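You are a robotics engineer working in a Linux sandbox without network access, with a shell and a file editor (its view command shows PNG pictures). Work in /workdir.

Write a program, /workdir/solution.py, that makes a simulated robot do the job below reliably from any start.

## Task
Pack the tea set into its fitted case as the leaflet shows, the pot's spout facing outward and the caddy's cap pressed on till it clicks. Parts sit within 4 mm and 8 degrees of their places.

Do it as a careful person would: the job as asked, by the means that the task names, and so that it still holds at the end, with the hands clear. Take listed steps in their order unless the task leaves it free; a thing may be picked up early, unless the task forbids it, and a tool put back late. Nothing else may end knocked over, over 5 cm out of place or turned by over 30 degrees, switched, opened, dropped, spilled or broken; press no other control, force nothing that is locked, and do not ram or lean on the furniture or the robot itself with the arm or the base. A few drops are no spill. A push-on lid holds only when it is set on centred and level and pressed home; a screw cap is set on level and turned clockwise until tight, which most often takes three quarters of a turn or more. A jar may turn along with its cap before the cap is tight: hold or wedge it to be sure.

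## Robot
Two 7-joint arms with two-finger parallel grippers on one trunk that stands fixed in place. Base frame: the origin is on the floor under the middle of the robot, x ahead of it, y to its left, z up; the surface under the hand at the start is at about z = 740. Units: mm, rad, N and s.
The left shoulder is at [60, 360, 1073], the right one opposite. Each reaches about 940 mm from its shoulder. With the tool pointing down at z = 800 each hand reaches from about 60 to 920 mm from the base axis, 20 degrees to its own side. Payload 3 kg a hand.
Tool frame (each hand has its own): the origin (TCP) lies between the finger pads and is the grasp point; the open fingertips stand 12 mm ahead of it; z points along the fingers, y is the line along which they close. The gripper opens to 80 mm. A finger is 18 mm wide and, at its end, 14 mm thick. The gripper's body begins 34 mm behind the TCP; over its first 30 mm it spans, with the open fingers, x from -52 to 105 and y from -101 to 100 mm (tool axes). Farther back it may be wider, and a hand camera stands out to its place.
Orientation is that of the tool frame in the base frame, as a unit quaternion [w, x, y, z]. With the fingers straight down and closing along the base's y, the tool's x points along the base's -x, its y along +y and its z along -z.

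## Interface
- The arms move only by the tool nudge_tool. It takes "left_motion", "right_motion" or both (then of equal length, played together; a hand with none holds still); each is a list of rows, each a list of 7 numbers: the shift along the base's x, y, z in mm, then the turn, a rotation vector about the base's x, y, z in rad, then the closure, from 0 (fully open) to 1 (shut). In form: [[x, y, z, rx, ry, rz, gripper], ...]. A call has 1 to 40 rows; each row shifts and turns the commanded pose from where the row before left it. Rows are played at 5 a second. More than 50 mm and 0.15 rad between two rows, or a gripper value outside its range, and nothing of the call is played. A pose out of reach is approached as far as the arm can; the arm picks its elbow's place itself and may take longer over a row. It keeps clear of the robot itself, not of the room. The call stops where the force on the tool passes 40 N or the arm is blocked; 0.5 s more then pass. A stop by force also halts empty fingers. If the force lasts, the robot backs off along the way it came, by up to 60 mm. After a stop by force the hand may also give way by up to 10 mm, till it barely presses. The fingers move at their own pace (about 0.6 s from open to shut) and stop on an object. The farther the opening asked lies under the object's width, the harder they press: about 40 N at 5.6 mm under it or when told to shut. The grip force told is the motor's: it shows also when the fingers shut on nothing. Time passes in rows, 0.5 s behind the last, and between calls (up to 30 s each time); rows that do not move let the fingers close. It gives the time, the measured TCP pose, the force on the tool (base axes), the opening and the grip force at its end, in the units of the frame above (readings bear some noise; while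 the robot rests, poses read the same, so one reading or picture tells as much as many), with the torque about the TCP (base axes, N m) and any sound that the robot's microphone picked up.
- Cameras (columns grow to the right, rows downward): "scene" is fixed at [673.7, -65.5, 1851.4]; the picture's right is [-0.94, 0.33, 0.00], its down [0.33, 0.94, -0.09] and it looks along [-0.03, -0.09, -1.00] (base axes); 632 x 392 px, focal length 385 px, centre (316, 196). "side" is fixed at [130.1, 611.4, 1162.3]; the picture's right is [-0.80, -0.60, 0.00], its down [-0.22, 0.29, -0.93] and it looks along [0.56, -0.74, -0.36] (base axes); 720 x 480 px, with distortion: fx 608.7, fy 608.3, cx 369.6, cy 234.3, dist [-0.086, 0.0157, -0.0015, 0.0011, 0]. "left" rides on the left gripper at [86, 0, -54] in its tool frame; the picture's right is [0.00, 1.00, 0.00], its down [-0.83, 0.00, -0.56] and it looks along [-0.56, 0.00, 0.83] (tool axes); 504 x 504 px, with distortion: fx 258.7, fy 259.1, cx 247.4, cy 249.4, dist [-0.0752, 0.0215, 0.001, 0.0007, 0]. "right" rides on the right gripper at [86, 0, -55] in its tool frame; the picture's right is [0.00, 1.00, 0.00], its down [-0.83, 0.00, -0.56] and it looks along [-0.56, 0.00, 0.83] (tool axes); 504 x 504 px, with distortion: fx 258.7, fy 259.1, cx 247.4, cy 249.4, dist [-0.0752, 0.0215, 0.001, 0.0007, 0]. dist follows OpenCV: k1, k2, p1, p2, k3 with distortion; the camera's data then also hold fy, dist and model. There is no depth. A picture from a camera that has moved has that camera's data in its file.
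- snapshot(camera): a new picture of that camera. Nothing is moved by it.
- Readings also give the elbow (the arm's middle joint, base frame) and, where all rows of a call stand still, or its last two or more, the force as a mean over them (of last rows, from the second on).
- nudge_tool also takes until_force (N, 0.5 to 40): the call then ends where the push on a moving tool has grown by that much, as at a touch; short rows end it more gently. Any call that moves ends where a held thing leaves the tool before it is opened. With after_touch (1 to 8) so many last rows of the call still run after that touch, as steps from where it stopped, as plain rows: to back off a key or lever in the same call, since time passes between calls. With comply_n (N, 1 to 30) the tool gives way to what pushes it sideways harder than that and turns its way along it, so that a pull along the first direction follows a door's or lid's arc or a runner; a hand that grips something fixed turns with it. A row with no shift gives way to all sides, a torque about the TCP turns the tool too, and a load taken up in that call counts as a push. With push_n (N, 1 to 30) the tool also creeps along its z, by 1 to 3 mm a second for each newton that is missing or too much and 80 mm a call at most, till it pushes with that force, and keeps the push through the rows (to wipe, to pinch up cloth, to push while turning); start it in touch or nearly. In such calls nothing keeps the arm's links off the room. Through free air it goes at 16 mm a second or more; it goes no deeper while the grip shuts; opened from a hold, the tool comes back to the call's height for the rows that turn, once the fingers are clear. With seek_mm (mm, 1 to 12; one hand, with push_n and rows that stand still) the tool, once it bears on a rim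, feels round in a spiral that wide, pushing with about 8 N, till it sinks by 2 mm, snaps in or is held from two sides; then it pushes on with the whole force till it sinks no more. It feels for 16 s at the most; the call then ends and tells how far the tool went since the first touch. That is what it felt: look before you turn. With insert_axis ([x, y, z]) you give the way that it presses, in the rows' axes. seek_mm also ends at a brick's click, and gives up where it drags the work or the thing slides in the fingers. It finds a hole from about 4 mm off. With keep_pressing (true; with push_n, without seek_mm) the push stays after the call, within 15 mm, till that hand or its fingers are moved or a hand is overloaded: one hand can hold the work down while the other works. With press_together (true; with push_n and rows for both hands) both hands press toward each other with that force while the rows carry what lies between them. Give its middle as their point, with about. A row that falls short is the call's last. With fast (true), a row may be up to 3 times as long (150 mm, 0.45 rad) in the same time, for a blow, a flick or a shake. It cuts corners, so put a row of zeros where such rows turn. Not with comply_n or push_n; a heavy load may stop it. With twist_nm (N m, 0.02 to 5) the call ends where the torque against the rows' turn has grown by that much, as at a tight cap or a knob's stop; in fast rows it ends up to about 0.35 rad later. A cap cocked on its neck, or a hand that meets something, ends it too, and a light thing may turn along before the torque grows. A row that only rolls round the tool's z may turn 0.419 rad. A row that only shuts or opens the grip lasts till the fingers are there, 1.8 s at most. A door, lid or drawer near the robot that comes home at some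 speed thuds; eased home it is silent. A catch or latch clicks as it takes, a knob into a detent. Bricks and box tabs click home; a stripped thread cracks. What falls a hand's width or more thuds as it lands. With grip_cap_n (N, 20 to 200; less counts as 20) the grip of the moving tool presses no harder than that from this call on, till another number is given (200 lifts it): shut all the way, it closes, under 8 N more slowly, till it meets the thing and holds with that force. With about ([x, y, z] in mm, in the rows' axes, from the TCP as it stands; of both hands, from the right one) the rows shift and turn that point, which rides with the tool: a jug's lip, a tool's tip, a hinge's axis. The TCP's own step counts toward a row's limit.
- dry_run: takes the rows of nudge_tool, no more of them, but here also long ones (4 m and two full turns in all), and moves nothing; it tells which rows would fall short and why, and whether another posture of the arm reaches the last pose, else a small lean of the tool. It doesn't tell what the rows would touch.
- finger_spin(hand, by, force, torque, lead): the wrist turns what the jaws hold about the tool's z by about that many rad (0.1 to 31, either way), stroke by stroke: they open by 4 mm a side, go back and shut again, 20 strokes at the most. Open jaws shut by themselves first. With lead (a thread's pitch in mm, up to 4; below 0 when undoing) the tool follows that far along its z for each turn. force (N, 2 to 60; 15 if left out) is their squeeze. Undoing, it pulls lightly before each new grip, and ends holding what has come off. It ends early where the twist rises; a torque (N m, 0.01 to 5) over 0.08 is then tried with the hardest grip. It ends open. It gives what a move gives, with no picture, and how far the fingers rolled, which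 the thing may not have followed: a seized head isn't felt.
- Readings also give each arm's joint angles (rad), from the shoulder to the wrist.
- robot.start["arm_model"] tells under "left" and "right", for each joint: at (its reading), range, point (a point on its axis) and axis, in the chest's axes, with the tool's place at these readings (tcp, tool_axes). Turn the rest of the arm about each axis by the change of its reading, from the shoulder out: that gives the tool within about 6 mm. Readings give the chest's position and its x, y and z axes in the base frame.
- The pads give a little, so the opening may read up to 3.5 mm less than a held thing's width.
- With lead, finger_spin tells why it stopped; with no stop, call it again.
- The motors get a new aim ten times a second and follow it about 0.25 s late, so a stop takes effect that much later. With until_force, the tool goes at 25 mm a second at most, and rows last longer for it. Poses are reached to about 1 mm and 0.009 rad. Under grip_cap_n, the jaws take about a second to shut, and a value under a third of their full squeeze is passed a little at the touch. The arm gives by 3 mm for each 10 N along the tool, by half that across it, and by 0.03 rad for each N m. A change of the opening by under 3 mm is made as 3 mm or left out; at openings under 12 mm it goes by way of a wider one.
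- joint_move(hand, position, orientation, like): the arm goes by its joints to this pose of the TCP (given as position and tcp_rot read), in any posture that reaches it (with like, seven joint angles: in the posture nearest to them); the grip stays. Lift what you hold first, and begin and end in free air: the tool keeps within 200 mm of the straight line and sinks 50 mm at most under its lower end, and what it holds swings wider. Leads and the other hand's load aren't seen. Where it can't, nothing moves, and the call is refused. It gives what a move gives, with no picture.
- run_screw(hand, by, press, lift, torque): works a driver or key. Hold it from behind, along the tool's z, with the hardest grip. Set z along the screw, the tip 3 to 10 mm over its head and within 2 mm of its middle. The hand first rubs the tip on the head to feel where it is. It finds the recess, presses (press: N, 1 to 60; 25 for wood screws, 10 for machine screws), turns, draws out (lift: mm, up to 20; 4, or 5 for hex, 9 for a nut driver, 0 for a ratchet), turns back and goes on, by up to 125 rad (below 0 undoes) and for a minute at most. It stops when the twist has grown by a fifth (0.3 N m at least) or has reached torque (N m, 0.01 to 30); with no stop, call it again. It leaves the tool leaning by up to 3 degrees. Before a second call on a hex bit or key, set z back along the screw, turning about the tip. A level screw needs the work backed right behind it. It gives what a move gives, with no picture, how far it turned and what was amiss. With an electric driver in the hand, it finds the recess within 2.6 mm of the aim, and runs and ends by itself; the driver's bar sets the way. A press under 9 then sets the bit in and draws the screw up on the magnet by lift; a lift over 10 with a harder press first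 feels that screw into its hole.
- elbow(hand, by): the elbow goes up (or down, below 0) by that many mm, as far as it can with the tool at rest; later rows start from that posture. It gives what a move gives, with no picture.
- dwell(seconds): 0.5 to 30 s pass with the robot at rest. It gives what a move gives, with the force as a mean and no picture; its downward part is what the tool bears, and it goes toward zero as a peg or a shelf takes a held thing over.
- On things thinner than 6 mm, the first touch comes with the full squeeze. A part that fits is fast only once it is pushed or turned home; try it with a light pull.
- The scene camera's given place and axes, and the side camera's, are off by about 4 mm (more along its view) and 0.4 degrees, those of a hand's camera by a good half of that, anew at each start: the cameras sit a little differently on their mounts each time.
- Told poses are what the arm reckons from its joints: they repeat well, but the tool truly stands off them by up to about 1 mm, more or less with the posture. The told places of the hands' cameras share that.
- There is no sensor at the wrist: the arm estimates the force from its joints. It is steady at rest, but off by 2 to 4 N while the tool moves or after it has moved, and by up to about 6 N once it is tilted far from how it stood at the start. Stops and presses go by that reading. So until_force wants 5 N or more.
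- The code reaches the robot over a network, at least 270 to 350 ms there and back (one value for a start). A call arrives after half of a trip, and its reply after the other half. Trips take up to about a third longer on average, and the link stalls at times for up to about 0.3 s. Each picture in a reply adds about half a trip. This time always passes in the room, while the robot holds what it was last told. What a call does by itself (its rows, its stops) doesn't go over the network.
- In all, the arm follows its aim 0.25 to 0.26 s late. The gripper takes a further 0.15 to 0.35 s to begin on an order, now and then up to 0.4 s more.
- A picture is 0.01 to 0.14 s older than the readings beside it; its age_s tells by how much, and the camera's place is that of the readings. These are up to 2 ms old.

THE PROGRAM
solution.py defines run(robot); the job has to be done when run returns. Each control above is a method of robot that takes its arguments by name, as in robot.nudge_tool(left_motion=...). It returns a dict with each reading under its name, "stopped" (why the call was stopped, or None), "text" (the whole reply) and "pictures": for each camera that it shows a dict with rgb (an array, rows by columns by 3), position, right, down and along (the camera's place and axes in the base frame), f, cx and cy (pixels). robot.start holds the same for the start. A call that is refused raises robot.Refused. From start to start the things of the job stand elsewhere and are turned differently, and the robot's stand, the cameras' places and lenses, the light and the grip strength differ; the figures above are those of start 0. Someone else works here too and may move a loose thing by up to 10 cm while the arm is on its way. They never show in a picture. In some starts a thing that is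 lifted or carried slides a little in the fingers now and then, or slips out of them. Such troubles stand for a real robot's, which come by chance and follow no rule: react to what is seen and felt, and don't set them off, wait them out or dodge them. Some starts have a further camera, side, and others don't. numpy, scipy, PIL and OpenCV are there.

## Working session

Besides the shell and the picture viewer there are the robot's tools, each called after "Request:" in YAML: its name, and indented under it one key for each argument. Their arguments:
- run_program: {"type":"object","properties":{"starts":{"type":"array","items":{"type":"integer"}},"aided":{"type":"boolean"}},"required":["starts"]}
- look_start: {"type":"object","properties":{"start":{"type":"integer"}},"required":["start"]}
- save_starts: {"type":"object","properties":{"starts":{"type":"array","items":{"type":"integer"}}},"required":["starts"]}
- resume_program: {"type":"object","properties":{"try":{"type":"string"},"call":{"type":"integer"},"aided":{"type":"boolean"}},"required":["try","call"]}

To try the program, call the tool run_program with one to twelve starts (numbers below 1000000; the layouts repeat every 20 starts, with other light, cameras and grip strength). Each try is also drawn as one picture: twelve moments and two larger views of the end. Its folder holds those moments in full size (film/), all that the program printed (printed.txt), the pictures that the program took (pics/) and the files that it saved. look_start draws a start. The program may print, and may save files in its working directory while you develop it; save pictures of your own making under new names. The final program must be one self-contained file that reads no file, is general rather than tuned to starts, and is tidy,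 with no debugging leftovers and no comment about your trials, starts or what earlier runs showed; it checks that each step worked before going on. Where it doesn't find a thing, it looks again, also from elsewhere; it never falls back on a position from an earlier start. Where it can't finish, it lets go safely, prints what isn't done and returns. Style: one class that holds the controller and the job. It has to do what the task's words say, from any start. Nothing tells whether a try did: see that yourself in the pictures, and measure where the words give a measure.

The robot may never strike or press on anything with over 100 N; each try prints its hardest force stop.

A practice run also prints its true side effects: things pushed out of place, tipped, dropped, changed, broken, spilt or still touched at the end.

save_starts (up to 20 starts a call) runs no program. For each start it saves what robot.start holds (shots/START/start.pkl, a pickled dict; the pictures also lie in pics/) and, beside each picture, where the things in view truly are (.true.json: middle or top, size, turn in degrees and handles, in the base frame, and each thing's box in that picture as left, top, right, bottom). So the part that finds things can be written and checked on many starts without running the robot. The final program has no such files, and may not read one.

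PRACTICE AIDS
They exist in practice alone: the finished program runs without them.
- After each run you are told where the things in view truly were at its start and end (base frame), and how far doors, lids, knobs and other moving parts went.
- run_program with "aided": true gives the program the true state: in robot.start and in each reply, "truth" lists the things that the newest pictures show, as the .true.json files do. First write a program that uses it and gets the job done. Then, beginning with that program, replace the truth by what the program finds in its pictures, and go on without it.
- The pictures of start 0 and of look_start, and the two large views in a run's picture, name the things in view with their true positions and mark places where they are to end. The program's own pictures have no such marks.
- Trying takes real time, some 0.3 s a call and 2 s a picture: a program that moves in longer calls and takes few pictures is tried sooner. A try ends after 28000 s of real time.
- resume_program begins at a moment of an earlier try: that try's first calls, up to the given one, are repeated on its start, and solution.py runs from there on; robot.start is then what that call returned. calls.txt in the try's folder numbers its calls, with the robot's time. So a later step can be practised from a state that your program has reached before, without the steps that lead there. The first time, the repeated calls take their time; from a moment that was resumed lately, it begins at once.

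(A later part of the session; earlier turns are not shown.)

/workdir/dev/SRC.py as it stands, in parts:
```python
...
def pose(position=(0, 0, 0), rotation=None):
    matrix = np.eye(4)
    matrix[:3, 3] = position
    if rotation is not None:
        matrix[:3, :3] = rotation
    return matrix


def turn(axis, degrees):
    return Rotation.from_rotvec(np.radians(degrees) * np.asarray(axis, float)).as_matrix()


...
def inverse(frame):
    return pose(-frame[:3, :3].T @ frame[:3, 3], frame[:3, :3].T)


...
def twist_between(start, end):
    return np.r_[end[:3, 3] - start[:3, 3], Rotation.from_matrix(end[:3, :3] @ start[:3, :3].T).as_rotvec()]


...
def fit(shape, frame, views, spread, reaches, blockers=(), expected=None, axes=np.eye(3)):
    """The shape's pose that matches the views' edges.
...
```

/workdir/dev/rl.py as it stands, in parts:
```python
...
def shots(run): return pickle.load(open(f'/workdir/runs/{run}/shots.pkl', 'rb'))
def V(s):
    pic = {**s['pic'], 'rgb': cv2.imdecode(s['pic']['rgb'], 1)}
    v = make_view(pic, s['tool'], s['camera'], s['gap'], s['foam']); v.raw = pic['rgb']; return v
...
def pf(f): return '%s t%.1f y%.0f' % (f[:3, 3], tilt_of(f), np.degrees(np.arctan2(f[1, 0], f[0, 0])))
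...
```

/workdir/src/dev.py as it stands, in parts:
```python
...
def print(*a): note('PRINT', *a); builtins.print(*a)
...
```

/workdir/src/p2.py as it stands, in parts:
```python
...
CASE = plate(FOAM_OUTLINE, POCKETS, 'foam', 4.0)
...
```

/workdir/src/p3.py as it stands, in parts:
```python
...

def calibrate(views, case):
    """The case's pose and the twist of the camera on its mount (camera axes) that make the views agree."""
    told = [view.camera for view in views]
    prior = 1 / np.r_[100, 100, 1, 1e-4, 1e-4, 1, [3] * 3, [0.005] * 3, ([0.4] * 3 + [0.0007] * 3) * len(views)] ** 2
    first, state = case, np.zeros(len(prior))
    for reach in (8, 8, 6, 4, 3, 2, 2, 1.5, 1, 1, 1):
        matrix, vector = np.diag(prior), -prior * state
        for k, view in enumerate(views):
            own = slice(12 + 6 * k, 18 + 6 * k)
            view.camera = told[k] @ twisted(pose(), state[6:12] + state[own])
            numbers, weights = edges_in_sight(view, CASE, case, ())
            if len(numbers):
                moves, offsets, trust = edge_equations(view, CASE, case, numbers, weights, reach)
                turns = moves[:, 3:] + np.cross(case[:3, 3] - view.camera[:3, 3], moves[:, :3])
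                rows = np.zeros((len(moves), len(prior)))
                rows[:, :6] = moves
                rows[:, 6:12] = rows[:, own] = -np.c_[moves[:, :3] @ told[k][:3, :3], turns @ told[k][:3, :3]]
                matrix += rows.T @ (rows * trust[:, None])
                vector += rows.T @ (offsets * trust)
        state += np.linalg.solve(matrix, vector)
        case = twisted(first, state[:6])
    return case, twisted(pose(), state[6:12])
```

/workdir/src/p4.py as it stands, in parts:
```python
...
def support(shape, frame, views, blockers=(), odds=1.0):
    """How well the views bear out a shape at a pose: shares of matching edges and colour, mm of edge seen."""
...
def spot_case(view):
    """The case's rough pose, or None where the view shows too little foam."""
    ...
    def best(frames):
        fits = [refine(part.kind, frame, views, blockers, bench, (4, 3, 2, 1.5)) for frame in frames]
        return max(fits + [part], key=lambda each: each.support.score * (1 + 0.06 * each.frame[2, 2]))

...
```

```bash
cd /workdir && sed -n 290,560p src/p6.py; cat src/dev.py; cat dev/rl.py dev/ed.py dev/sum.sh
```

```text
    def relay_plans(self, part, picks, cloud):
        """Ways to stand the part on a free spot, as upright as can be."""
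        spots = free_spots(part, self.goal(), cloud, self.bench)
        for tilt in KINDS[part.kind].rests:
            if 0 <= tilt < tilt_of(part.frame) + 10:
                found = plans(picks[:16], lambda grip: set_down_goals(part.kind, spots, tilt, grip), cloud, self.bench)
                for plan in found:
                    plan.cost, plan.direct = plan.cost + tilt / 10, False
                if found:
                    return found
        return []

    def choose(self, parts, hands=tuple(SIDES)):
        """The best plan that an arm can carry out, for any of the parts."""
        for part in parts:
            part.frame = levelled(part)
        clouds = [self.cloud(part) for part in parts]
        picks = [sorted((pick for pick in pick_options(part, cloud, self.bench) if pick.hand in hands),
                        key=lambda pick: pick.cost) for part, cloud in zip(parts, clouds)]
        for planner in (self.direct_plans, self.relay_plans):
            options = sorted((plan for each in zip(parts, picks, clouds) for plan in planner(*each)),
                             key=lambda plan: plan.cost)
            for rank in sorted({int(1.3 ** power) - 1 for power in range(30)}):
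                if rank < len(options):
                    plan = options[rank]
                    self.take_over(plan.hand)
                    if self.reaches(plan.hand, [raised(plan.pick, 90), plan.pick, raised(plan.pick, 90),
                                                raised(plan.place, 80), plan.place]):
                        return plan
        raise RuntimeError(f'no way was found to move the {STEPS[self.due()].kind}')

    def pick_up(self, plan):
        """Looks closely at the plan's part, takes it and gives the plan that was followed."""
        hand, part = plan.hand, plan.part
        self.opening[hand] = FULL_GAP
        self.travel(hand, raised(plan.pick, 100))
        views = [self.look(hand)]
        self.check_neighbours(part, views[0])
        self.study(part, views, thoroughly=True)
        plan = self.choose([part], [hand])
        self.opening[hand] = plan.opening
        top = carry(part.frame, SHAPES[part.kind].corners)[:, 2].max()
        self.travel(hand, raised(plan.pick, max(top + 2 * FINGERTIP - plan.pick[2, 3], 30)))
        views.append(self.look(hand))
        self.study(part, views)
        target = part.frame @ plan.grip.tool
        self.feel(hand, raised(target, self.aim[hand][2, 3] - target[2, 3]))
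        if not self.feel(hand, target, 3) and self.tool(hand)[2, 3] > target[2, 3] + 2:
            self.lose(part, 'could not be reached round')
        view = self.look(hand)
        self.study(part, [view])
        grip = inverse(view.tool) @ part.frame
        if np.linalg.norm(carry(grip, plan.grip.tool[:3, 3])) > 5:
            raise RuntimeError(f'the {part.kind} has shifted between the fingers')
        self.set_fingers(hand, 0)
        self.play(hand, [self.aim[hand]] * 2)
        if not -5 < self.gap(hand) - plan.grip.width < 2.5:
            self.set_fingers(hand, plan.opening)
            self.lose(part, 'was not gripped')
        self.loose = [other for other in self.loose if other is not part]
        self.load = Record(kind=part.kind, hand=hand, grip=squared(grip, plan.grip.tool), gap=self.gap(hand))
        self.slide(hand, raised(self.aim[hand], 24), 8)
        return plan

    def check_load(self, stopped):
        """Gives up the present attempt if the part has left the fingers."""
        load = self.load
        if load and ('left the tool' in stopped or self.gap(load.hand) < 0.6 * load.gap):
            self.load = None
            part = Record(kind=load.kind, frame=self.tool(load.hand) @ load.grip)
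            self.slide(load.hand, raised(self.aim[load.hand], 40), 10)
            self.lose(part, 'slipped out of the fingers')

    def track_load(self, view):
        """Brings the held part's pose in the hand up to date."""
        load, shape = self.load, SHAPES[self.load.kind]

        def fitted(twist, spread):
            start = view.tool @ twisted(pose(), twist) @ load.grip
            frame = fit(shape, start, [view], spread, (7, 5, 3, 2, 1.5, 1.5), axes=view.tool[:3, :3])
            return support(shape, frame, [view]).edges, frame

        score, frame = fitted(np.zeros(6), (1.5, 0.3, 0.4, 0.2, 0.4, 1))
        for x, z, pitch in product((0, -5, 5), (0, 5), (0, -0.2, 0.2)):
            other = fitted(np.array([x, 0, z, 0, pitch, 0]), (5, 0.5, 4, 1, 8, 3))
            if other[0] > score + 0.06:
                score, frame = other
            if score > GOOD_SUPPORT:
                break
        if score < 0.3:
            raise RuntimeError(f'the {load.kind} does not sit in the fingers as it should')
        load.grip = inverse(view.tool) @ frame

    # -- putting down

    def tool_for(self, goal):
        """The tool pose nearest to the present one that brings the held part to the goal."""
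        tools = [each @ inverse(self.load.grip) for each in spins(self.load.kind, goal, ROUND)]
        return max(tools, key=lambda tool: np.sum(tool[:3, :3] * self.aim[self.load.hand][:3, :3]))

    def let_go(self, play):
        """Opens the fingers a little, lifts the hand off the part and gives the part."""
        load, hand, self.load = self.load, self.load.hand, None
        part = Record(kind=load.kind, frame=self.tool(hand) @ load.grip)
        self.set_fingers(hand, max(self.gap(hand) + play, 13))
        self.play(hand, [self.aim[hand]])
        self.feel(hand, raised(self.aim[hand], 32), 5)
        return part

    def set_down(self, goal, place):
        """Stands the held part on a free spot."""
        hand = self.load.hand
        self.travel(hand, raised(place, 20))
        self.track_load(self.look(hand))
        target = self.tool_for(goal)
        self.feel(hand, raised(target, 10))
        self.feel(hand, raised(target, -3), 1.5)
        self.loose.append(self.let_go(12))

    def line_up(self, height):
        """Brings the held part to a height over its place, by sight; gives the tool pose that seats it."""
        hand = self.load.hand
        for _ in range(5):
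            view = self.look(hand)
            self.track_load(view)
            if not self.track_case([view]):
                raise RuntimeError('the case is not where it was')
            seat = self.tool_for(self.goal())
            error = twist_between(view.tool, raised(seat, height))
            if np.linalg.norm(error[:2]) < 0.7 and abs(error[2]) < 3 and np.linalg.norm(error[3:]) < 0.015:
                break
            self.feel(hand, twisted(self.aim[hand], error), 3)
        return twisted(self.aim[hand], twist_between(self.tool(hand), seat))

    def insert(self, plan):
        """Lowers the held part into its place and lets go of it."""
        hand, step = plan.hand, STEPS[self.due()]
        self.travel(hand, raised(plan.place, step.depth + 14))
        self.clicked = False
        for shift in ((0, 0), (0, 0), (1, 0), (-1, 0), (0, 1), (0, -1)):
            seat = pose((*shift, 0)) @ self.line_up(step.depth + 4)
            drop, cost = letting_go(self.tool_for(self.goal()), self.load.gap + 1, self.cloud(), self.bench, 8)
            if cost == np.inf:
                raise RuntimeError(f'the {step.kind} has slid too far to be put in')
            self.feel(hand, raised(seat, step.depth + 1.5), 1.5)
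            self.feel(hand, raised(seat, drop or -4), 2)
            left = self.tool(hand)[2, 3] - seat[2, 3]
            if left < drop + 2.5 or step.kind == 'cap' and left < step.depth - 4:
                break
            self.slide(hand, raised(seat, step.depth + 4), 6)
        else:
            raise RuntimeError(f'the {step.kind} does not go into its place')
        if step.kind == 'cap':
            self.press(hand)
        return self.let_go(RELEASE)

    def press(self, hand):
        """Presses straight down till the cap clicks or the force is ample, and eases off again."""
        for _ in range(16):
            if self.reading[f'{hand}_wrist_force'][2] < (CAP_PRESS / 2 if self.clicked else CAP_PRESS):
                self.slide(hand, raised(self.aim[hand], -1.5), 1.5)
        self.slide(hand, raised(self.aim[hand], self.tool(hand)[2, 3] - self.aim[hand][2, 3]), 2)

    def press_with_fingertips(self, hand, cap):
        """Presses on the middle of a cap that lies on the caddy."""
        top = carry(cap.frame, 2 * SHAPES['cap'].middle)
        touching = pose(top + FINGERTIP * Z, turn(Z, heading_of(hand, self.aim[hand])[0]) @ DOWN)
        self.set_fingers(hand, 16)
        self.travel(hand, raised(touching, 14))
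        self.feel(hand, raised(touching, -6), 1.5)
        self.press(hand)
        self.slide(hand, raised(touching, 60), 12)

    def in_place(self, number, part, views):
        """Fits a part to views of a step's place; tells whether they show it there and how far off it is."""
        shape, blockers = SHAPES[part.kind], self.blockers(part)
        goal = max(spins(part.kind, self.goal(number), ROUND), key=lambda each: np.sum(each[:3, :3] * part.frame[:3, :3]))
        frame = fit(shape, goal, views, (2, 2, 2, 2, 2, 4), (5, 4, 3, 2, 1.5, 1.5), blockers)
        error = twist_between(goal @ pose(shape.middle * Z), frame @ pose(shape.middle * Z))
        twins = [other for other in self.parts(part) if other.kind == part.kind]
        seen = support(shape, frame, views, blockers)
        shown = seen.edges > 0.35 and all(np.linalg.norm(other.frame[:3, 3] - frame[:3, 3]) > 4 for other in twins)
        right = np.linalg.norm(error[:3]) < 3.5 and np.degrees(np.linalg.norm(error[3:])) < 7
        return Record(frame=frame, shown=shown, right=right, seen=seen)

    def accept(self, hand, part):
        """Counts a part that was let go as packed if it is seen to sit in its place."""
        self.loose.append(part)
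        self.opening[hand] = FULL_GAP
        self.slide(hand, raised(self.aim[hand], 45), 15)
        view = self.look(hand)
        self.track_case([view])
        verdict = self.in_place(self.due(), part, [view])
        if not verdict.shown:
            self.lose(part, 'is not seen in its place')
        part.frame = verdict.frame
        self.finish_step(hand, part, verdict.right)

    def finish_step(self, hand, part, right):
        if part.kind == 'cap':
            if not self.clicked and right:
                self.press_with_fingertips(hand, part)
            right = self.clicked
        if not right:
            raise RuntimeError(f'the {part.kind} does not sit right')
        self.loose = [other for other in self.loose if other is not part]
        self.packed[self.due()] = part

    def close_views(self, hand, point):
        """Views of a point of the case from near by."""
        return self.views_from(hand, [(point + turn(Z, heading) @ (-110, 0, 150), 36, heading)
                                      for heading in (0, -60 * SIDES[hand])])

    def check_place(self, hand, part):
        """Looks whether a part that was lost near its place has come to lie in it."""
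        views = self.close_views(hand, self.goal()[:3, 3] + STEPS[self.due()].depth * Z)
        self.track_case(views)
        verdict = self.in_place(self.due(), part, views)
        if verdict.shown and verdict.seen.score > 0.4:
            part.frame = verdict.frame
            self.loose.append(part)
            self.finish_step(hand, part, verdict.right)

    # -- the job

    def free_the_hands(self):
        """Stands a part that is still held on a free spot."""
        if self.load:
            load, hand = self.load, self.load.hand
            self.slide(hand, raised(self.aim[hand], 30), 8)
            part = Record(kind=load.kind, frame=self.tool(hand) @ load.grip)
            cloud, tool = self.cloud(), inverse(load.grip)
            spots = free_spots(part, self.goal(), cloud, self.bench)
            held = Record(hand=hand, pick=self.aim[hand], cost=0, grip=Record(tool=tool, width=load.gap, azimuth=0))
            for plan in plans([held], lambda grip: set_down_goals(load.kind, spots, 0, grip), cloud, self.bench):
                if self.reaches(hand, [raised(plan.place, 80), plan.place]):
                    return self.set_down(plan.goal, plan.place)

    def pack_next(self):
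        """One attempt at the next step of the leaflet."""
        number = self.due()
        self.free_the_hands()
        if self.lost or STEPS[number].kind in self.missing():
            self.find_missing()
        if number == self.due():
            plan = self.pick_up(self.choose([part for part in self.loose if part.kind == STEPS[number].kind]))
            if plan.direct:
                self.accept(plan.hand, self.insert(plan))
            else:
                self.set_down(plan.goal, plan.place)

    def run(self):
        self.take_stock()
        attempts = 0
        while self.due() is not None and attempts < ATTEMPTS:
            count = len(self.packed)
            try:
                self.pack_next()
            except RuntimeError as trouble:
                print(f'Trying again: {trouble}.')
            attempts = attempts + 1 if len(self.packed) == count else 0
        self.free_the_hands()
        for hand in SIDES:
            self.park(hand)
        left = [step.kind for number, step in enumerate(STEPS) if number not in self.packed]
        print(f'Not packed: {", ".join(left)}.' if left else 'The tea set is packed.')


def run(robot):
    TeaSetPacker(robot).run()


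# ==== dev only
import pickle, time, traceback, builtins, sys
np.set_printoptions(precision=1, suppress=True, linewidth=200)
LOG = open('log.txt', 'w'); SHOTS = []; STATE = Record(me=None, truth=None, calls=0)
def note(*a): builtins.print('%6.1f' % (STATE.me.reading['time_s'] if STATE.me else 0), *a, file=LOG, flush=True)
def print(*a): note('PRINT', *a); builtins.print(*a)
def tw(t): return t * [1, 1, 1, 57.3, 57.3, 57.3]
def pf(f): return '%s t%.1f y%.0f' % (f[:3, 3], tilt_of(f), np.degrees(np.arctan2(f[1, 0], f[0, 0])))
class Spy:
    def __init__(s, r): s.r = r; s.start = r.start
    def __getattr__(s, name):
        def call(**k):
            out = getattr(s.r, name)(**k); STATE.calls += 1
            if out.get('truth'): STATE.truth = out['truth']
            if name == 'dry_run' and 'short' in out['text']: note('   dry', out['text'][:150])
            if name in ('nudge_tool', 'dwell'):
                h = 'left' if 'left_motion' in k else 'right'
                extra = [l for l in out['text'].split('\n') if l and not l.startswith(('left_', 'right_', 'chest', 'time_s', 'truth')) and 'joints allow' not in l and 'stops so far' not in l]
                if out['stopped'] or extra: note('   stop', STATE.calls, h, out['stopped'], out[h + '_position'], out[h + '_wrist_force'], 'gap', out[h + '_finger_gap'], [e[:160] for e in extra if str(out['stopped'])[:20] not in e])
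            return out
        return call
def truth_of(kind, frame):
    if not STATE.truth: return ''
    m = carry(frame, SHAPES[kind].middle * Z); T = [t for t in STATE.truth if t['name'].endswith(kind)]
    if not T: return ''
    t = min(T, key=lambda t: np.linalg.norm(m - t['centre'])); return '| truth d%s t%s y%s' % (m - t['centre'], t['tilt'], t['yaw'])
def wrap(name, after=None, before=None):
    f = getattr(TeaSetPacker, name)
    def g(self, *a, **k):
        STATE.me = self
        if before: before(self, *a)
        r = f(self, *a, **k)
        if after: after(self, r, *a)
        return r
    setattr(TeaSetPacker, name, g)
def keep(self, v, hand, pic):
    SHOTS.append(dict(pic={**pic, 'rgb': cv2.imencode('.png', pic['rgb'])[1]}, tool=v.tool, camera=v.camera, gap=self.gap(hand), foam=v.foam, t=self.reading['time_s'], hand=hand, call=STATE.calls,
        parts=[(p.kind, p.frame) for p in self.parts()], load=self.load and (self.load.kind, self.load.grip), bench=self.bench and dict(vars(self.bench)), packed=len(self.packed), truth=STATE.truth))
    v.n = len(SHOTS) - 1
wrap('view_of', keep)
wrap('search_table', lambda s, r, v: note('found', ' '.join('%s%.2f' % (p.kind[:3], p.support.score) for p in s.loose if hasattr(p, 'support')), 'missing', s.missing()))
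wrap('find_missing', lambda s, r: note('refound', [(p.kind, pf(p.frame), round(float(p.support.score), 2), truth_of(p.kind, p.frame)) for p in s.loose[-1:] if hasattr(p, 'support')], s.missing()))
wrap('choose', lambda s, p, *a: note('plan', len(s.packed), p.part.kind, p.hand, 'direct' if p.direct else 'RELAY %s' % p.goal[:3, 3], 'c%.1f' % p.cost, 'pitch', p.grip.pitch, 'deep', p.grip.deeper, 'open %.0f' % p.opening, 'head %.0f %.0f' % (heading_of(p.hand, p.pick)[0], heading_of(p.hand, p.place)[0]), 'call', STATE.calls))
wrap('study', lambda s, r, p, v: note('  study #%d' % v[-1].n, pf(p.frame), 's%.2f' % support(SHAPES[p.kind], p.frame, v[-1:], s.blockers(p)).score, truth_of(p.kind, p.frame)))
def b_load(s, v): STATE.grip = s.load.grip
wrap('track_load', lambda s, r, v: note('  load #%d' % v.n, tw(twist_between(STATE.grip, s.load.grip)), 'e%.2f' % support(SHAPES[s.load.kind], v.tool @ s.load.grip, [v]).edges, 'gap', s.gap(s.load.hand), 'err', tw(twist_between(v.tool, s.tool_for(s.goal())))), b_load)
def b_case(s, v): STATE.case = s.bench.case
wrap('track_case', lambda s, r, v: note('  case #%d' % v[0].n, r, tw(twist_between(STATE.case, s.bench.case))), b_case)
wrap('let_go', None, lambda s, p: note('  release', tw(twist_between(s.tool_for(s.goal()), s.tool(s.load.hand))), s.reading[s.load.hand + '_wrist_force'], 'call', STATE.calls))
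wrap('in_place', lambda s, r, n, p, v: note('  inplace #%d' % v[0].n, n, r.shown, r.right, 'e%.2f c%.2f s%.2f mm%.0f' % (r.seen.edges, r.seen.colour, r.seen.score, r.seen.seen), pf(inverse(s.bench.case) @ r.frame)))
wrap('finish_step', lambda s, r, h, p, ok: note('PACKED', len(s.packed), p.kind, pf(inverse(s.bench.case) @ p.frame), truth_of(p.kind, p.frame), 'cpu %.0f' % time.process_time()))
def run(robot):
    try:
        TeaSetPacker(Spy(robot)).run()
    except BaseException:
        note(traceback.format_exc()); raise
    finally:
        pickle.dump(SHOTS, open('shots.pkl', 'wb'))
import sys, pickle; sys.path.insert(0, '/workdir/dev')
import numpy as np, cv2
src = ''.join(open(f'/workdir/src/p{i}.py').read() for i in range(1, 6))
exec(src)
np.set_printoptions(precision=1, suppress=True, linewidth=200)
def shots(run): return pickle.load(open(f'/workdir/runs/{run}/shots.pkl', 'rb'))
def V(s):
    pic = {**s['pic'], 'rgb': cv2.imdecode(s['pic']['rgb'], 1)}
    v = make_view(pic, s['tool'], s['camera'], s['gap'], s['foam']); v.raw = pic['rgb']; return v
def B(s): return Record(**s['bench'])
def P(s): return [Record(kind=k, frame=f) for k, f in s['parts']]
def pf(f): return '%s t%.1f y%.0f' % (f[:3, 3], tilt_of(f), np.degrees(np.arctan2(f[1, 0], f[0, 0])))
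def draw(s, extra=(), known=True, zoom=1, crop=None, gain=1.0):
    v = V(s); img = cv2.resize(np.clip(v.raw[..., ::-1] * gain, 0, 255).astype(np.uint8), None, fx=zoom, fy=zoom, interpolation=cv2.INTER_CUBIC)
    items = [(SHAPES[k], f, (0, 255, 0)) for k, f in s['parts']] if known else []
    if known and s['load']: items.append((SHAPES[s['load'][0]], s['tool'] @ s['load'][1], (255, 255, 0)))
    items += [(SHAPES[k] if isinstance(k, str) else k, f, (255, 0, 255)) for k, f in extra]
    for sh, f, c in items:
        n, w = edges_in_sight(v, sh, f, ())
        for p in project(v, carry(f, sh.points[n])): cv2.circle(img, tuple(np.rint((p + .5) * zoom - .5).astype(int).tolist()), 0 if zoom < 2 else 1, c, -1)
    if crop is not None:
        c = np.rint(project(v, np.array(crop[0], float)) * zoom).astype(int); h = int(crop[1] * zoom)
        img = cv2.copyMakeBorder(img, h, h, h, h, 0); c = np.clip(c, 0, 504 * zoom).astype(int); img = img[c[1]:c[1] + 2 * h, c[0]:c[0] + 2 * h]
    return img
def mosaic(imgs, cols=3, name='a', labels=None):
    imgs = [i.copy() for i in imgs]
    for i, l in zip(imgs, labels or []): cv2.putText(i, str(l), (4, 16), 0, 0.55, (0, 255, 255), 2)
    while len(imgs) % cols: imgs.append(imgs[0] * 0)
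    cv2.imwrite(f'/workdir/view/{name}.jpg', np.vstack([np.hstack(imgs[i:i + cols]) for i in range(0, len(imgs), cols)]), [1, 88])
def track(S, name):
    last = None
    for i, s in enumerate(S):
        T = [(t['centre'], t['tilt']) for t in s['truth'] or [] if t['name'].endswith(name)]
        if T and T != last: print('  #%d t%.0f call %d' % (i, s['t'], s['call']), T); last = T
def sub(f, a, b, n=1):
    f = '/workdir/src/' + f + '.py'
    s = open(f).read(); assert s.count(a) >= 1, (f, a); open(f, 'w').write(s.replace(a, b) if n == 0 else s.replace(a, b, n))
#!/bin/bash
# summary of troubles in runs with prefix $1
for d in /workdir/runs/$1_start*; do
  echo "== $(basename $d) $(grep -c PACKED $d/log.txt) packed, $(grep -c RELAY $d/log.txt) relay plans, $(grep PACKED $d/log.txt | tail -1 | grep -o 'cpu.*')"
  grep -E "PRINT|Traceback|Error|missing \['" $d/log.txt | grep -v "is packed" | cut -c1-${2:-130} | sed 's/PRINT Trying again: //'
done
```

```bash
cd /workdir && ls runs | tr '\n' ' '; echo; cat dev/cal.py dev/hops.py; python3 dev/hops.py 010 2>&1 | head -40
```

```text
002_start11 003_start11 004_start11 005_start11 006_start24 006_start25 006_start26 006_start27 006_start28 006_start29 006_start30 006_start34 007_start0 008_start11 008_start3 009_start3 010_start0 010_start1 010_start2 010_start3 010_start4 010_start5 010_start6 010_start7 010_start8 010_start9 011_start3 012_start3 
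exec(open('/workdir/dev/rl.py').read())
import glob
for d in sorted(sum((glob.glob(f'/workdir/runs/{p}_start*') for p in sys.argv[1:]), [])):
    L=[l for l in open(d+'/log.txt')]; hand=None; E={'left':[],'right':[]}
    for l in L:
        if ' plan ' in l: hand='left' if ' left ' in l else 'right'
        if 'study' in l and 'truth d' in l: E[hand].append([float(x) for x in l.split('truth d[')[1].split(']')[0].split()])
    print(d.split('/')[-1],*[(h,np.mean(e,0),np.std(e,0)) for h,e in E.items() if e])
exec(open('/workdir/dev/rl.py').read())
import glob
for d in sorted(sum((glob.glob(f'/workdir/runs/{p}_start*') for p in sys.argv[1:]), [])):
    S = shots(d.split('/')[-1]); last = {}; out = []
    for i, s in enumerate(S):
        for t in s['truth'] or []:
            k = t['name'].split()[-1]; n = dict(caddy=0, jug=1, pot=2, sieve=3, infuser=4, lid=5).get(k)
            if n is not None and s['packed'] > n:
                if k in last:
                    dy = (t['yaw'] - last[k]['yaw'] + 180) % 360 - 180; dp = np.linalg.norm(np.subtract(t['centre'], last[k]['centre']))
                    if abs(dy) > 2 or dp > 2.5: out.append('%s@%d(%+d,%d)' % (k, s['packed'], dy, dp))
                last[k] = t
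    print(d.split('/')[-1], S[-1]['packed'], ' '.join(out))
010_start0 15 sieve@4(+25,2) sieve@9(-4,2)
010_start1 10 sieve@4(-3,0) sieve@6(-3,1)
010_start2 13 sieve@4(+5,2)
010_start3 10 jug@6(+4,1) sieve@6(-10,1) jug@6(-5,1) sieve@6(+80,12)
010_start4 3 
010_start5 2 
010_start6 4 
010_start7 16 
010_start8 11 
010_start9 11 sieve@6(+148,140)
```

```bash
cd /workdir && cat > dev/cal2.py <<'EOF'
exec(open('/workdir/dev/rl.py').read())
import glob
def calviews(S, hand):
    idx = [i for i, s in enumerate(S) if s['hand'] == hand][(1 if hand == 'right' else 0):]
    # the pre-calibration views are followed by the same pictures again
    n = next(k for k in range(2, 5) if S[idx[k]]['call'] == S[idx[k - 1]]['call'])
    return idx[:n], idx[n:2 * n]
if __name__ == '__main__':
  for d in sorted(sum((glob.glob(f'/workdir/runs/{p}_start*') for p in sys.argv[1:]), [])):
    S = shots(d.split('/')[-1]); case = next(s['bench']['case'] for s in S if s['bench'])
    T = [t for t in S[0]['truth'] or [] if 'case' in t['name']]
    print(d.split('/')[-1], pf(case), [(t['name'], t['centre'], t['yaw']) for t in T])
    for hand in ('right', 'left'):
        pre, post = calviews(S, hand)
        err = twist_between(pose(), inverse(S[pre[0]]['camera']) @ S[post[0]]['camera']) * [1, 1, 1, 57.3, 57.3, 57.3]
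        out = []
        for i in pre:
            v = V(S[i]); best = None
            for dx, dy in product((0, -4, 4), repeat=2):
                f = fit(CASE, pose((dx, dy, 0)) @ case, [v], (5, 5, 5, 0.5, 0.5, 0.5), (4, 4, 3, 2, 1.5, 1))
                e = support(CASE, f, [v]).edges
                if best is None or e > best[0]: best = (e, f)
                if dx == dy == 0: e0 = e
            out.append('%.2f/%.2f %s' % (e0, best[0], twist_between(case, best[1])[:3]))
        print('  ', hand, err, ' | '.join(out))
EOF
python3 dev/cal2.py 010
```

```text
010_start0 [ 673.1 -149.9  784.3] t0.2 y-0 []
   right [-109.6   15.9   56.8  -12.4   30.7  -73.9] 0.94/0.94 [ 1.9 -0.3 -1.9] | 0.92/0.92 [ 3.8 -0.7 -0.8]
   left [ 0.6 -2.5  3.4 -0.  -0.1  0. ] 0.65/0.74 [1.  0.6 3.8] | 0.67/0.88 [1.1 0.2 4.6]
010_start1 [573.2  49.5 787.4] t0.2 y-0 []
   right [-110.1   16.7   56.6  -12.3   30.8  -74.2] 0.89/0.89 [-0.5 -1.7  0. ] | 0.85/0.85 [-0.3 -1.6 -0.3]
   left [109.1  16.7  54.8 -12.4 -30.5  74.2] 0.90/0.91 [-2.6  0.2  0.9] | 0.88/0.88 [-2.5  0.2  0.2]
010_start2 [573.2  -0.  788. ] t0.1 y0 []
   right [-109.6   15.6   56.4  -12.3   30.8  -73.8] 0.91/0.91 [-0.7 -0.4  0.4] | 0.87/0.87 [-1.2 -0.3 -0. ]
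   left [110.   15.7  56.1 -12.4 -30.8  74. ] 0.88/0.88 [-0.4 -0.1  2.1] | 0.86/0.86 [-1.1 -0.3  2.1]
010_start3 [573.6 -50.1 785.9] t0.4 y0 []
   right [-109.9   16.2   56.6  -12.5   30.7  -74.1] 0.83/0.83 [-0.4  0.5 -2.1] | 0.78/0.78 [ 0.9  0.6 -2. ]
   left [111.4  16.   56.3 -12.5 -30.5  74. ] 0.91/0.91 [-1.8  1.   1.7] | 0.90/0.90 [-1.6  1.2  1.3]
010_start4 [622.7 -99.3 787.3] t0.2 y-0 []
   right [-109.2   16.8   56.8  -12.2   30.8  -73.9] 0.91/0.91 [-2.7  1.2  0.7] | 0.88/0.88 [-2.8  1.1 -0.7]
   left [109.8  17.1  56.  -12.5 -30.7  74.2] 0.91/0.91 [ 3.6 -1.3 -1.2] | 0.50/0.88 [ 4.  -1.3  0.3]
010_start5 [572.8  -0.5 785.4] t0.3 y-0 []
   right [-110.6   15.5   56.4  -12.4   30.4  -73.7] 0.93/0.93 [ 1.9 -2.  -0.7] | 0.88/0.88 [ 2.4 -2.5  0.2]
   left [110.6  16.8  56.1 -12.3 -30.7  73.8] 0.63/0.74 [-0.3  2.9  9.1] | 0.49/0.71 [-2.5  2.4  7.2]
010_start6 [573.7 -99.6 788.5] t0.1 y0 []
   right [-109.9   16.    57.1  -12.7   30.6  -74.2] 0.94/0.94 [ 2.3 -1.1 -0.3] | 0.88/0.88 [ 2.1 -1.3  0.8]
   left [109.9  15.7  55.4 -12.5 -30.8  74.2] 0.81/0.81 [ 0.7 -2.  -1.5] | 0.80/0.80 [ 1.3 -2.1 -0.7]
010_start7 [573.1 -49.9 783.8] t0.3 y-0 []
   right [-110.    16.3   56.6  -12.6   30.8  -74. ] 0.88/0.88 [-1.7  0.1 -1.2] | 0.83/0.84 [-0.   0.1 -1.4]
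   left [109.6  16.   56.4 -12.6 -30.5  73.9] 0.88/0.88 [-0.3 -0.   6.3] | 0.54/0.76 [-0.   0.6  4.2]
010_start8 [623.2   0.1 789.4] t0.3 y0 []
   right [-109.6   15.7   57.1  -12.6   30.9  -74. ] 0.86/0.86 [ 2.5 -1.5  0.2] | 0.84/0.84 [ 1.1 -1.   1.3]
   left [108.8  16.9  55.6 -12.6 -30.5  74.1] 0.90/0.90 [-0.2  0.3 -2.4] | 0.90/0.90 [ 0.6  0.4 -2.2]
010_start9 [ 672.7 -149.   785. ] t0.5 y0 []
   right [-110.    15.3   56.6  -12.4   30.5  -73.7] 0.93/0.93 [-1.3  0.8 -0.1] | 0.91/0.91 [-0.3  1.  -0.3]
   left [ 2.4  1.4  6.3  0.2 -0.4 -0.1] 0.79/0.79 [-3.1 -1.3  4.3] | 0.53/0.89 [-0.8  3.2  5.4]
```

```bash
cd /workdir && python3 - <<'EOF'
import re
s=open('dev/cal2.py').read()
a=s.index('def calviews'); b=s.index("if __name__")
s=s[:a]+'''def calviews(S, hand):
    idx = [i for i, s in enumerate(S[:40]) if s['hand'] == hand]
    key = lambda i: tuple(S[i]['pic']['position'])
    pairs = [(i, j) for i in idx for j in idx if 0 < j - i <= 4 and key(i) == key(j) and S[i]['call'] == S[j]['call']]
    return [p[0] for p in pairs], [p[1] for p in pairs]
'''+s[b:]
s=s.replace("T = [t for t in S[0]['truth'] or [] if 'case' in t['name']]","T = {t['name']: t['centre'][2] for s in S[:30] for t in s['truth'] or [] if t['name'].endswith(('jug','pot'))}").replace("[(t['name'], t['centre'], t['yaw']) for t in T]","T")
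open('dev/cal2.py','w').write(s)
EOF
python3 dev/cal2.py 010
```

```text
010_start0 [ 673.1 -149.9  784.3] t0.2 y-0 {'small clay pot': 775.0, 'pale green serving jug': 778.0}
   right [ 0.6 -1.6 -2.7  0.1 -0.  -0. ] 0.94/0.94 [ 1.9 -0.3 -1.9] | 0.92/0.92 [ 3.8 -0.7 -0.8] | 0.94/0.94 [ 1.1  3.1 -1.4] | 0.94/0.94 [ 1.9 -2.7 -1.3]
   left [ 0.6 -2.5  3.4 -0.  -0.1  0. ] 0.65/0.74 [1.  0.6 3.8] | 0.67/0.88 [1.1 0.2 4.6]
010_start1 [573.2  49.5 787.4] t0.2 y-0 {'small clay pot': 775.0, 'pale green serving jug': 778.0}
   right [ 1.3  0.1  0.1 -0.1  0.1  0.1] 0.89/0.89 [-0.5 -1.7  0. ] | 0.85/0.85 [-0.3 -1.6 -0.3] | 0.90/0.90 [ 1.5 -0.5 -0.1] | 0.87/0.87 [-1.2 -0.8 -0.1]
   left [ 0.2  2.2  1.2  0.1  0.1 -0. ] 0.90/0.91 [-2.6  0.2  0.9] | 0.88/0.88 [-2.5  0.2  0.2] | 0.89/0.89 [-1.4  2.8  0.6] | 0.90/0.90 [-1.7 -1.4  0.3]
010_start2 [573.2  -0.  788. ] t0.1 y0 {'small clay pot': 775.0, 'pale green serving jug': 778.0}
   right [ 0.5  1.1  0.6  0.1 -0.1  0.1] 0.91/0.91 [-0.7 -0.4  0.4] | 0.87/0.87 [-1.2 -0.3 -0. ] | 0.92/0.92 [ 0.1 -1.  -0. ] | 0.90/0.90 [-1.   0.4 -0. ]
   left [ 0.6 -0.3  1.7  0.  -0.  -0. ] 0.88/0.88 [-0.4 -0.1  2.1] | 0.86/0.86 [-1.1 -0.3  2.1] | 0.87/0.87 [-0.9  0.5  2. ] | 0.89/0.89 [-0.5 -0.4  2. ]
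010_start3 [573.6 -50.1 785.9] t0.4 y0 {'small clay pot': 775.0, 'pale green serving jug': 778.0}
   right [-0.  -0.3 -2.2 -0.2 -0.1 -0.2] 0.83/0.83 [-0.4  0.5 -2.1] | 0.78/0.78 [ 0.9  0.6 -2. ] | 0.86/0.86 [-0.5  0.8 -2.1] | 0.82/0.82 [ 0.7  0.1 -2.6]
   left [ 0.3 -1.5  1.1 -0.6 -0.  -0.2] 0.91/0.91 [-1.8  1.   1.7] | 0.90/0.90 [-1.6  1.2  1.3] | 0.89/0.89 [-0.8  2.2  1.2] | 0.90/0.90 [-1.2  0.5  1.4]
010_start4 [622.7 -99.3 787.3] t0.2 y-0 {'small clay pot': 775.0, 'pale green serving jug': 778.0}
   right [-1.1  2.4  1.3 -0.  -0.  -0.1] 0.91/0.91 [-2.7  1.2  0.7] | 0.88/0.88 [-2.8  1.1 -0.7] | 0.91/0.91 [-1.6 -2.5  0.1] | 0.90/0.90 [-1.2  2.8 -0.2]
   left [ 0.5 -3.5 -2.6  0.  -0.  -0.2] 0.91/0.91 [ 3.6 -1.3 -1.2] | 0.50/0.88 [ 4.  -1.3  0.3] | 0.89/0.89 [-0.1 -5.4 -0.2] | 0.90/0.90 [ 3.   2.  -0.2]
010_start5 [572.8  -0.5 785.4] t0.3 y-0 {'small clay pot': 775.0, 'pale green serving jug': 778.0}
   right [ 2.3 -1.7 -1.4  0.   0.   0.1] 0.93/0.93 [ 1.9 -2.  -0.7] | 0.88/0.88 [ 2.4 -2.5  0.2] | 0.91/0.91 [ 2.8  1.8 -0.4] | 0.91/0.92 [ 0.1 -3.4 -0.4]
   left [-2.9 -2.8  7.   0.2  0.   0.1] 0.63/0.74 [-0.3  2.9  9.1] | 0.49/0.71 [-2.5  2.4  7.2] | 0.57/0.63 [2.  4.3 6.9] | 0.70/0.70 [-2.5  0.3  9.1]
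010_start6 [573.7 -99.6 788.5] t0.1 y0 {'small clay pot': 775.0, 'pale green serving jug': 778.0}
   right [ 1.5 -1.4 -1.   0.2 -0.1  0. ] 0.94/0.94 [ 2.3 -1.1 -0.3] | 0.88/0.88 [ 2.1 -1.3  0.8] | 0.93/0.93 [ 1.7  2.  -0.1] | 0.93/0.93 [ 0.7 -2.5  0.1]
   left [ 1.3  0.1 -1.6  0.1  0.1  0. ] 0.81/0.81 [ 0.7 -2.  -1.5] | 0.80/0.80 [ 1.3 -2.1 -0.7] | 0.82/0.82 [-1.4 -1.4 -1.4] | 0.82/0.82 [ 1.9 -0.8 -1.5]
010_start7 [573.1 -49.9 783.8] t0.3 y-0 {'small clay pot': 775.0, 'pale green serving jug': 778.0}
   right [-0.1  0.9 -1.  -0.1 -0.  -0.1] 0.88/0.88 [-1.7  0.1 -1.2] | 0.83/0.84 [-0.   0.1 -1.4] | 0.89/0.89 [-0.2 -0.6 -1.6] | 0.87/0.87 [-0.2  0.6 -1.5]
   left [ 0.1 -0.8  4.   0.1 -0.2 -0. ] 0.88/0.88 [-0.3 -0.   6.3] | 0.54/0.76 [-0.   0.6  4.2] | 0.58/0.85 [0.6 0.7 6. ] | 0.64/0.87 [-0.6 -0.7  5.6]
010_start8 [623.2   0.1 789.4] t0.3 y0 {'small clay pot': 775.0, 'pale green serving jug': 778.0}
   right [ 1.1 -1.2 -0.2  0.2  0.   0. ] 0.86/0.86 [ 2.5 -1.5  0.2] | 0.84/0.84 [ 1.1 -1.   1.3] | 0.87/0.87 [1.5 1.5 0.8] | 0.85/0.85 [ 0.4 -2.1  0.6]
   left [-1.2  0.1 -2.1 -0.1 -0.  -0.1] 0.90/0.90 [-0.2  0.3 -2.4] | 0.90/0.90 [ 0.6  0.4 -2.2] | 0.89/0.89 [ 0.9 -1.4 -2.4] | 0.90/0.90 [-0.7  0.5 -2.7]
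010_start9 [ 672.7 -149.   785. ] t0.5 y0 {'small clay pot': 775.0, 'pale green serving jug': 778.0}
   right [-0.5  0.9  0.1  0.  -0.1 -0. ] 0.93/0.93 [-1.3  0.8 -0.1] | 0.91/0.91 [-0.3  1.  -0.3] | 0.93/0.93 [-0.9 -0.5 -0.2] | 0.91/0.91 [ 0.3  1.1 -0.4]
   left [ 2.4  1.4  6.3  0.2 -0.4 -0.1] 0.79/0.79 [-3.1 -1.3  4.3] | 0.53/0.89 [-0.8  3.2  5.4]
```

```bash
cd /workdir && python3 dev/cal.py 010; python3 - <<'EOF'
exec(open('/workdir/dev/rl.py').read())
for k in (0,7,8):
    S=shots(f'010_start{k}'); print(k,[(t['name'][-10:],t['centre']) for t in S[0]['truth']][:5])
EOF
head -c 1500 runs/010_start7/printed.txt; ls runs/010_start7
```

```text
010_start0 ('left', array([ 0.6,  0.8, -2. ]), array([0.6, 0.3, 0.3])) ('right', array([ 0. ,  0.5, -2.4]), array([0.2, 0.4, 0.3]))
010_start1 ('left', array([-0.5,  0.3,  1. ]), array([0.2, 0.2, 0.2])) ('right', array([-0.1, -0.4,  0.8]), array([0.2, 0.4, 0.3]))
010_start2 ('left', array([-0.4,  0.4,  1.5]), array([0.3, 0.3, 0.2])) ('right', array([ 0.1, -0.2,  1.2]), array([0.2, 0.4, 0.2]))
010_start3 ('left', array([-0.4,  1.3,  0. ]), array([0.2, 0.3, 0.2])) ('right', array([-0.1, -0.7, -0.3]), array([0.4, 0.5, 0.6]))
010_start4 ('left', array([-1.2, -0.3,  0.5]), array([0.2, 0.4, 0.3])) ('right', array([0.5, 1.1, 0.6]), array([1.9, 0.8, 0.3]))
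010_start5 ('left', array([1.8, 1.7, 0.4]), array([1.8, 1.5, 0.1])) ('right', array([ 0.2, -0.5, -1.5]), array([0.5, 0.2, 1. ]))
010_start6 ('left', array([0.5, 0.1, 1.2]), array([0.2, 0.4, 0.2])) ('right', array([0.7, 0.4, 1.7]), array([0.3, 0.4, 0.3]))
010_start7 ('left', array([ 0.4, -0.7, -1. ]), array([0.6, 0.4, 0.3])) ('right', array([-0.2, -0. , -1.8]), array([0.2, 0.4, 0.7]))
010_start8 ('left', array([-0.2, -1. ,  2.3]), array([0.3, 0.2, 0.2])) ('right', array([ 0.2, -0.2,  2.7]), array([0.4, 0.3, 0.4]))
010_start9 ('left', array([ 1. ,  0.5, -1.2]), array([0.3, 0.8, 0.2])) ('right', array([-0.4,  1.4, -1.6]), array([0.4, 0.6, 0.6]))
0 [('l clay pot', [778.0, 90.0, 775.0]), ('el infuser', [762.0, 208.0, 768.0]), ('ay pot lid', [678.0, 50.0, 761.0]), ('erving jug', [765.0, -355.0, 778.0]), ('mboo sieve', [685.0, -525.0, 760.0])]
7 [('l clay pot', [678.0, 174.0, 775.0]), ('el infuser', [682.0, 405.0, 759.0]), ('ay pot lid', [578.0, 150.0, 761.0]), ('erving jug', [665.0, -255.0, 778.0]), ('mboo sieve', [585.0, -425.0, 760.0])]
8 [('l clay pot', [750.0, 253.0, 775.0]), ('el infuser', [734.0, 387.0, 768.0]), ('ay pot lid', [628.0, 200.0, 761.0]), ('erving jug', [715.0, -205.0, 778.0]), ('mboo sieve', [635.0, -375.0, 760.0])]
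Trying again: the saucer slipped out of the fingers.
Trying again: the tongs slipped out of the fingers.
The tea set is packed.
calls.txt
film
film.png
log.txt
pics
printed.txt
shots.pkl
solution.py
```

```bash
cd /workdir && python3 - <<'EOF'
s=open('src/p3.py').read()
a=s.index('def calibrate(views, case):')
s=s[:a]+'''def align_case(case, view):
    """The pose near the given one at which the case matches the view best."""
    best = Record(edges=-1)
    for shift in product((0, 9, -9), (0, 5, -5), (0, 5, -5)):
        frame = fit(CASE, pose(shift[::-1]) @ case, [view], (8, 8, 8, 0.5, 0.5, 1), (5, 4, 3, 2, 1.5, 1))
        edges = support(CASE, frame, [view]).edges
        if edges > best.edges:
            best = Record(edges=edges, frame=frame)
        if edges > 0.85:
            break
    return best.frame


def calibrate(views, case, doubt):
    """The case's pose and the error of the camera's mount that make the views agree.

    doubt is how far the case may lie from the given pose. Each view has a small error of its own besides.
    """
    told = [view.camera for view in views]
    prior = 1 / np.r_[doubt, 1e-4, 1e-4, 1, 2.5, 2.5, 4, [0.005] * 3, ([0.4] * 3 + [0.0007] * 3) * len(views)] ** 2
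    errors = [inverse(view.camera) @ case @ inverse(align_case(case, view)) @ view.camera for view in views]
    first, state = case, np.concatenate([np.zeros(12)] + [twist_between(pose(), error) for error in errors])
    for reach in (2, 2, 2, 1.5, 1, 1, 1):
'''+s[s.index('        matrix, vector = np.diag(prior), -prior * state'):]
open('src/p3.py','w').write(s)
EOF
cat > dev/cal3.py <<'EOF'
import sys; sys.argv0=sys.argv[:]; __name__='x'
exec(open('/workdir/dev/cal2.py').read())
import time
for d in sorted(sum((glob.glob(f'/workdir/runs/{p}_start*') for p in sys.argv[1:]), [])):
    S = shots(d.split('/')[-1]); case = spot_case(V(S[0])); print(d.split('/')[-1], pf(case))
    case[2, 3] = 787; case = pose(case[:3,3], turn(Z, np.degrees(np.arctan2(case[1,0], case[0,0]))))
    for hand, doubt in (('right', (100, 100, 3)), ('left', (100, 100, 1.5))):
        pre, post = calviews(S, hand); views = [V(S[i]) for i in pre]; t = time.time()
        case, err = calibrate(views, case, doubt)
        print('  ', hand, pf(case), twist_between(pose(), err) * [1, 1, 1, 57.3, 57.3, 57.3], ['%.2f' % support(CASE, case, [v]).edges for v in views], '%.1fs' % (time.time() - t))
EOF
python3 dev/cal3.py 010
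```

```text
010_start0 [ 675.5 -151.   782.8] t0.2 y-0
   right [ 673.1 -149.9  787.2] t0.0 y-0 [ 0.3 -0.5 -5.2  0.   0.1  0.1] ['0.94', '0.91', '0.94', '0.93'] 0.2s
   left [ 674.  -149.4  787.5] t0.0 y-0 [-0.  -1.   1.2 -0.  -0.   0.1] ['0.85', '0.88'] 0.6s
010_start1 [572.1  47.7 787.1] t0.2 y0
   right [573.3  49.5 787.8] t0.0 y-0 [ 1.3 -0.1 -0.3 -0.2  0.1  0. ] ['0.89', '0.85', '0.89', '0.87'] 0.2s
   left [572.8  50.3 788.1] t0.0 y-0 [ 0.4  1.9  0.9 -0.   0.  -0. ] ['0.91', '0.88', '0.89', '0.90'] 0.2s
010_start2 [571.8  -0.5 788.4] t0.1 y0
   right [573.1  -0.  787.2] t0.0 y0 [ 0.6  0.9  1.3  0.1 -0.1  0.1] ['0.91', '0.86', '0.92', '0.90'] 0.2s
   left [572.8   0.1 788.1] t0.0 y-0 [ 0.6 -0.2  1.9  0.1 -0.1 -0. ] ['0.88', '0.86', '0.87', '0.88'] 0.2s
010_start3 [571.6 -49.2 785.3] t0.4 y-0
   right [573.6 -50.1 786.9] t0.0 y-0 [-0.3  0.7 -3.  -0.1 -0.1 -0.1] ['0.83', '0.78', '0.85', '0.82'] 1.6s
   left [573.  -48.9 787.4] t0.0 y0 [-0.1 -0.4  0.4 -0.3  0.  -0.1] ['0.91', '0.90', '0.89', '0.90'] 0.2s
010_start4 [619.3 -98.3 787.4] t0.2 y-0
   right [622.7 -99.3 787.1] t0.0 y-0 [-1.3  2.   1.5 -0.1  0.  -0.1] ['0.91', '0.88', '0.91', '0.90'] 0.2s
   left [ 622.3 -100.1  787.8] t0.0 y-0 [ 0.4 -3.6 -2.8 -0.1  0.  -0.1] ['0.91', '0.88', '0.89', '0.90'] 0.2s
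010_start5 [574.7  -2.9 785. ] t0.3 y-0
   right [572.9  -0.6 786.5] t0.0 y-0 [ 2.3 -1.5 -2.3 -0.1 -0.   0. ] ['0.93', '0.88', '0.91', '0.91'] 0.2s
   left [573.6   0.7 788.1] t0.0 y-0 [-1.4 -1.   8.3  0.1 -0.1 -0. ] ['0.94', '0.94', '0.94', '0.93'] 0.7s
010_start6 [ 576.5 -100.9  788.6] t0.1 y0
   right [573.7 -99.6 788.3] t0.0 y0 [ 1.3 -1.6 -0.7  0.1 -0.   0.1] ['0.94', '0.88', '0.94', '0.93'] 0.2s
   left [573.9 -99.9 788.5] t0.0 y0 [ 1.   0.1 -1.5  0.1  0.2  0.1] ['0.81', '0.79', '0.80', '0.82'] 2.3s
010_start7 [571.6 -49.9 782.6] t0.3 y-0
   right [573.2 -50.  786.2] t0.0 y-0 [-0.2  1.6 -3.  -0.2 -0.  -0.1] ['0.88', '0.83', '0.89', '0.87'] 0.7s
   left [573.6 -50.3 787.7] t0.0 y0 [ 0.2 -0.3  2.3 -0.1 -0.2  0. ] ['0.88', '0.87', '0.85', '0.87'] 0.2s
010_start8 [624.8  -1.1 790.5] t0.3 y0
   right [623.2   0.1 787.7] t0.0 y0 [ 0.9 -2.6  1.3  0.   0.1  0.1] ['0.86', '0.84', '0.87', '0.85'] 0.7s
   left [622.9  -0.7 788.4] t0.0 y0 [-1.2 -0.8 -1.5 -0.2  0.  -0. ] ['0.90', '0.90', '0.89', '0.90'] 0.1s
010_start9 [ 671.1 -148.5  784. ] t0.5 y0
   right [ 672.9 -149.1  786.9] t0.0 y0 [-1.   0.9 -1.5 -0.2  0.   0.1] ['0.93', '0.91', '0.93', '0.91'] 0.2s
   left [ 673.6 -149.2  787.1] t0.0 y-0 [ 1.1  1.8  4.9  0.1 -0.  -0. ] ['0.87', '0.90'] 0.1s
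```

```bash
cd /workdir && sed -i 's/case\[2, 3\] = 787/case[2, 3] = float(os.environ["Z0"])/; s/^import time/import time, os/' dev/cal3.py && Z0=781 python3 dev/cal3.py 010 | grep -E "right|left" | cut -c1-80 | head -12; Z0=787 python3 dev/cal3.py 006 | grep -E "right|left" | cut -c1-130
```

```text
   right [ 673.1 -149.8  786.2] t0.0 y-0 [ 0.3 -1.  -4.4  0.   0.1  0.1] ['0.94'
   left [ 674.1 -149.4  786.8] t0.0 y-0 [ 0.  -1.5  1.8 -0.  -0.   0.1] ['0.85',
   right [573.3  49.5 786.8] t0.0 y-0 [ 1.3 -0.6  0.5 -0.2  0.1  0. ] ['0.89', '
   left [572.8  50.3 787.7] t0.0 y-0 [ 0.4  1.7  1.3 -0.   0.  -0. ] ['0.91', '0
   right [573.1  -0.  786.2] t0.0 y0 [ 0.6  0.4  2.1  0.1 -0.1  0.1] ['0.91', '0
   left [572.8   0.1 787.7] t0.0 y-0 [ 0.6 -0.4  2.2  0.1 -0.1 -0. ] ['0.88', '0
   right [573.6 -50.1 785.9] t0.0 y-0 [-0.3  0.2 -2.2 -0.1 -0.1 -0.1] ['0.83', '
   left [573.  -48.9 787. ] t0.0 y0 [-0.1 -0.6  0.8 -0.3  0.  -0.1] ['0.91', '0.
   right [622.7 -99.3 786.1] t0.0 y-0 [-1.3  1.5  2.3 -0.1  0.  -0.1] ['0.91', '
   left [ 622.3 -100.2  787.4] t0.0 y-0 [ 0.4 -3.8 -2.5 -0.1  0.  -0.1] ['0.91',
   right [572.9  -0.6 785.6] t0.0 y-0 [ 2.3 -1.9 -1.5 -0.1 -0.   0. ] ['0.93', '
   left [573.6   0.7 787.7] t0.0 y-0 [-1.4 -1.2  8.6  0.1 -0.1 -0. ] ['0.94', '0Traceback (most recent call last):
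  File "/workdir/dev/cal3.py", line 5, in <module>
    S = shots(d.split('/')[-1]); case = spot_case(V(S[0])); print(d.split('/')[-1], pf(case))
  File "<string>", line 6, in shots
FileNotFoundError: [Errno 2] No such file or directory: '/workdir/runs/006_start24/shots.pkl'
```

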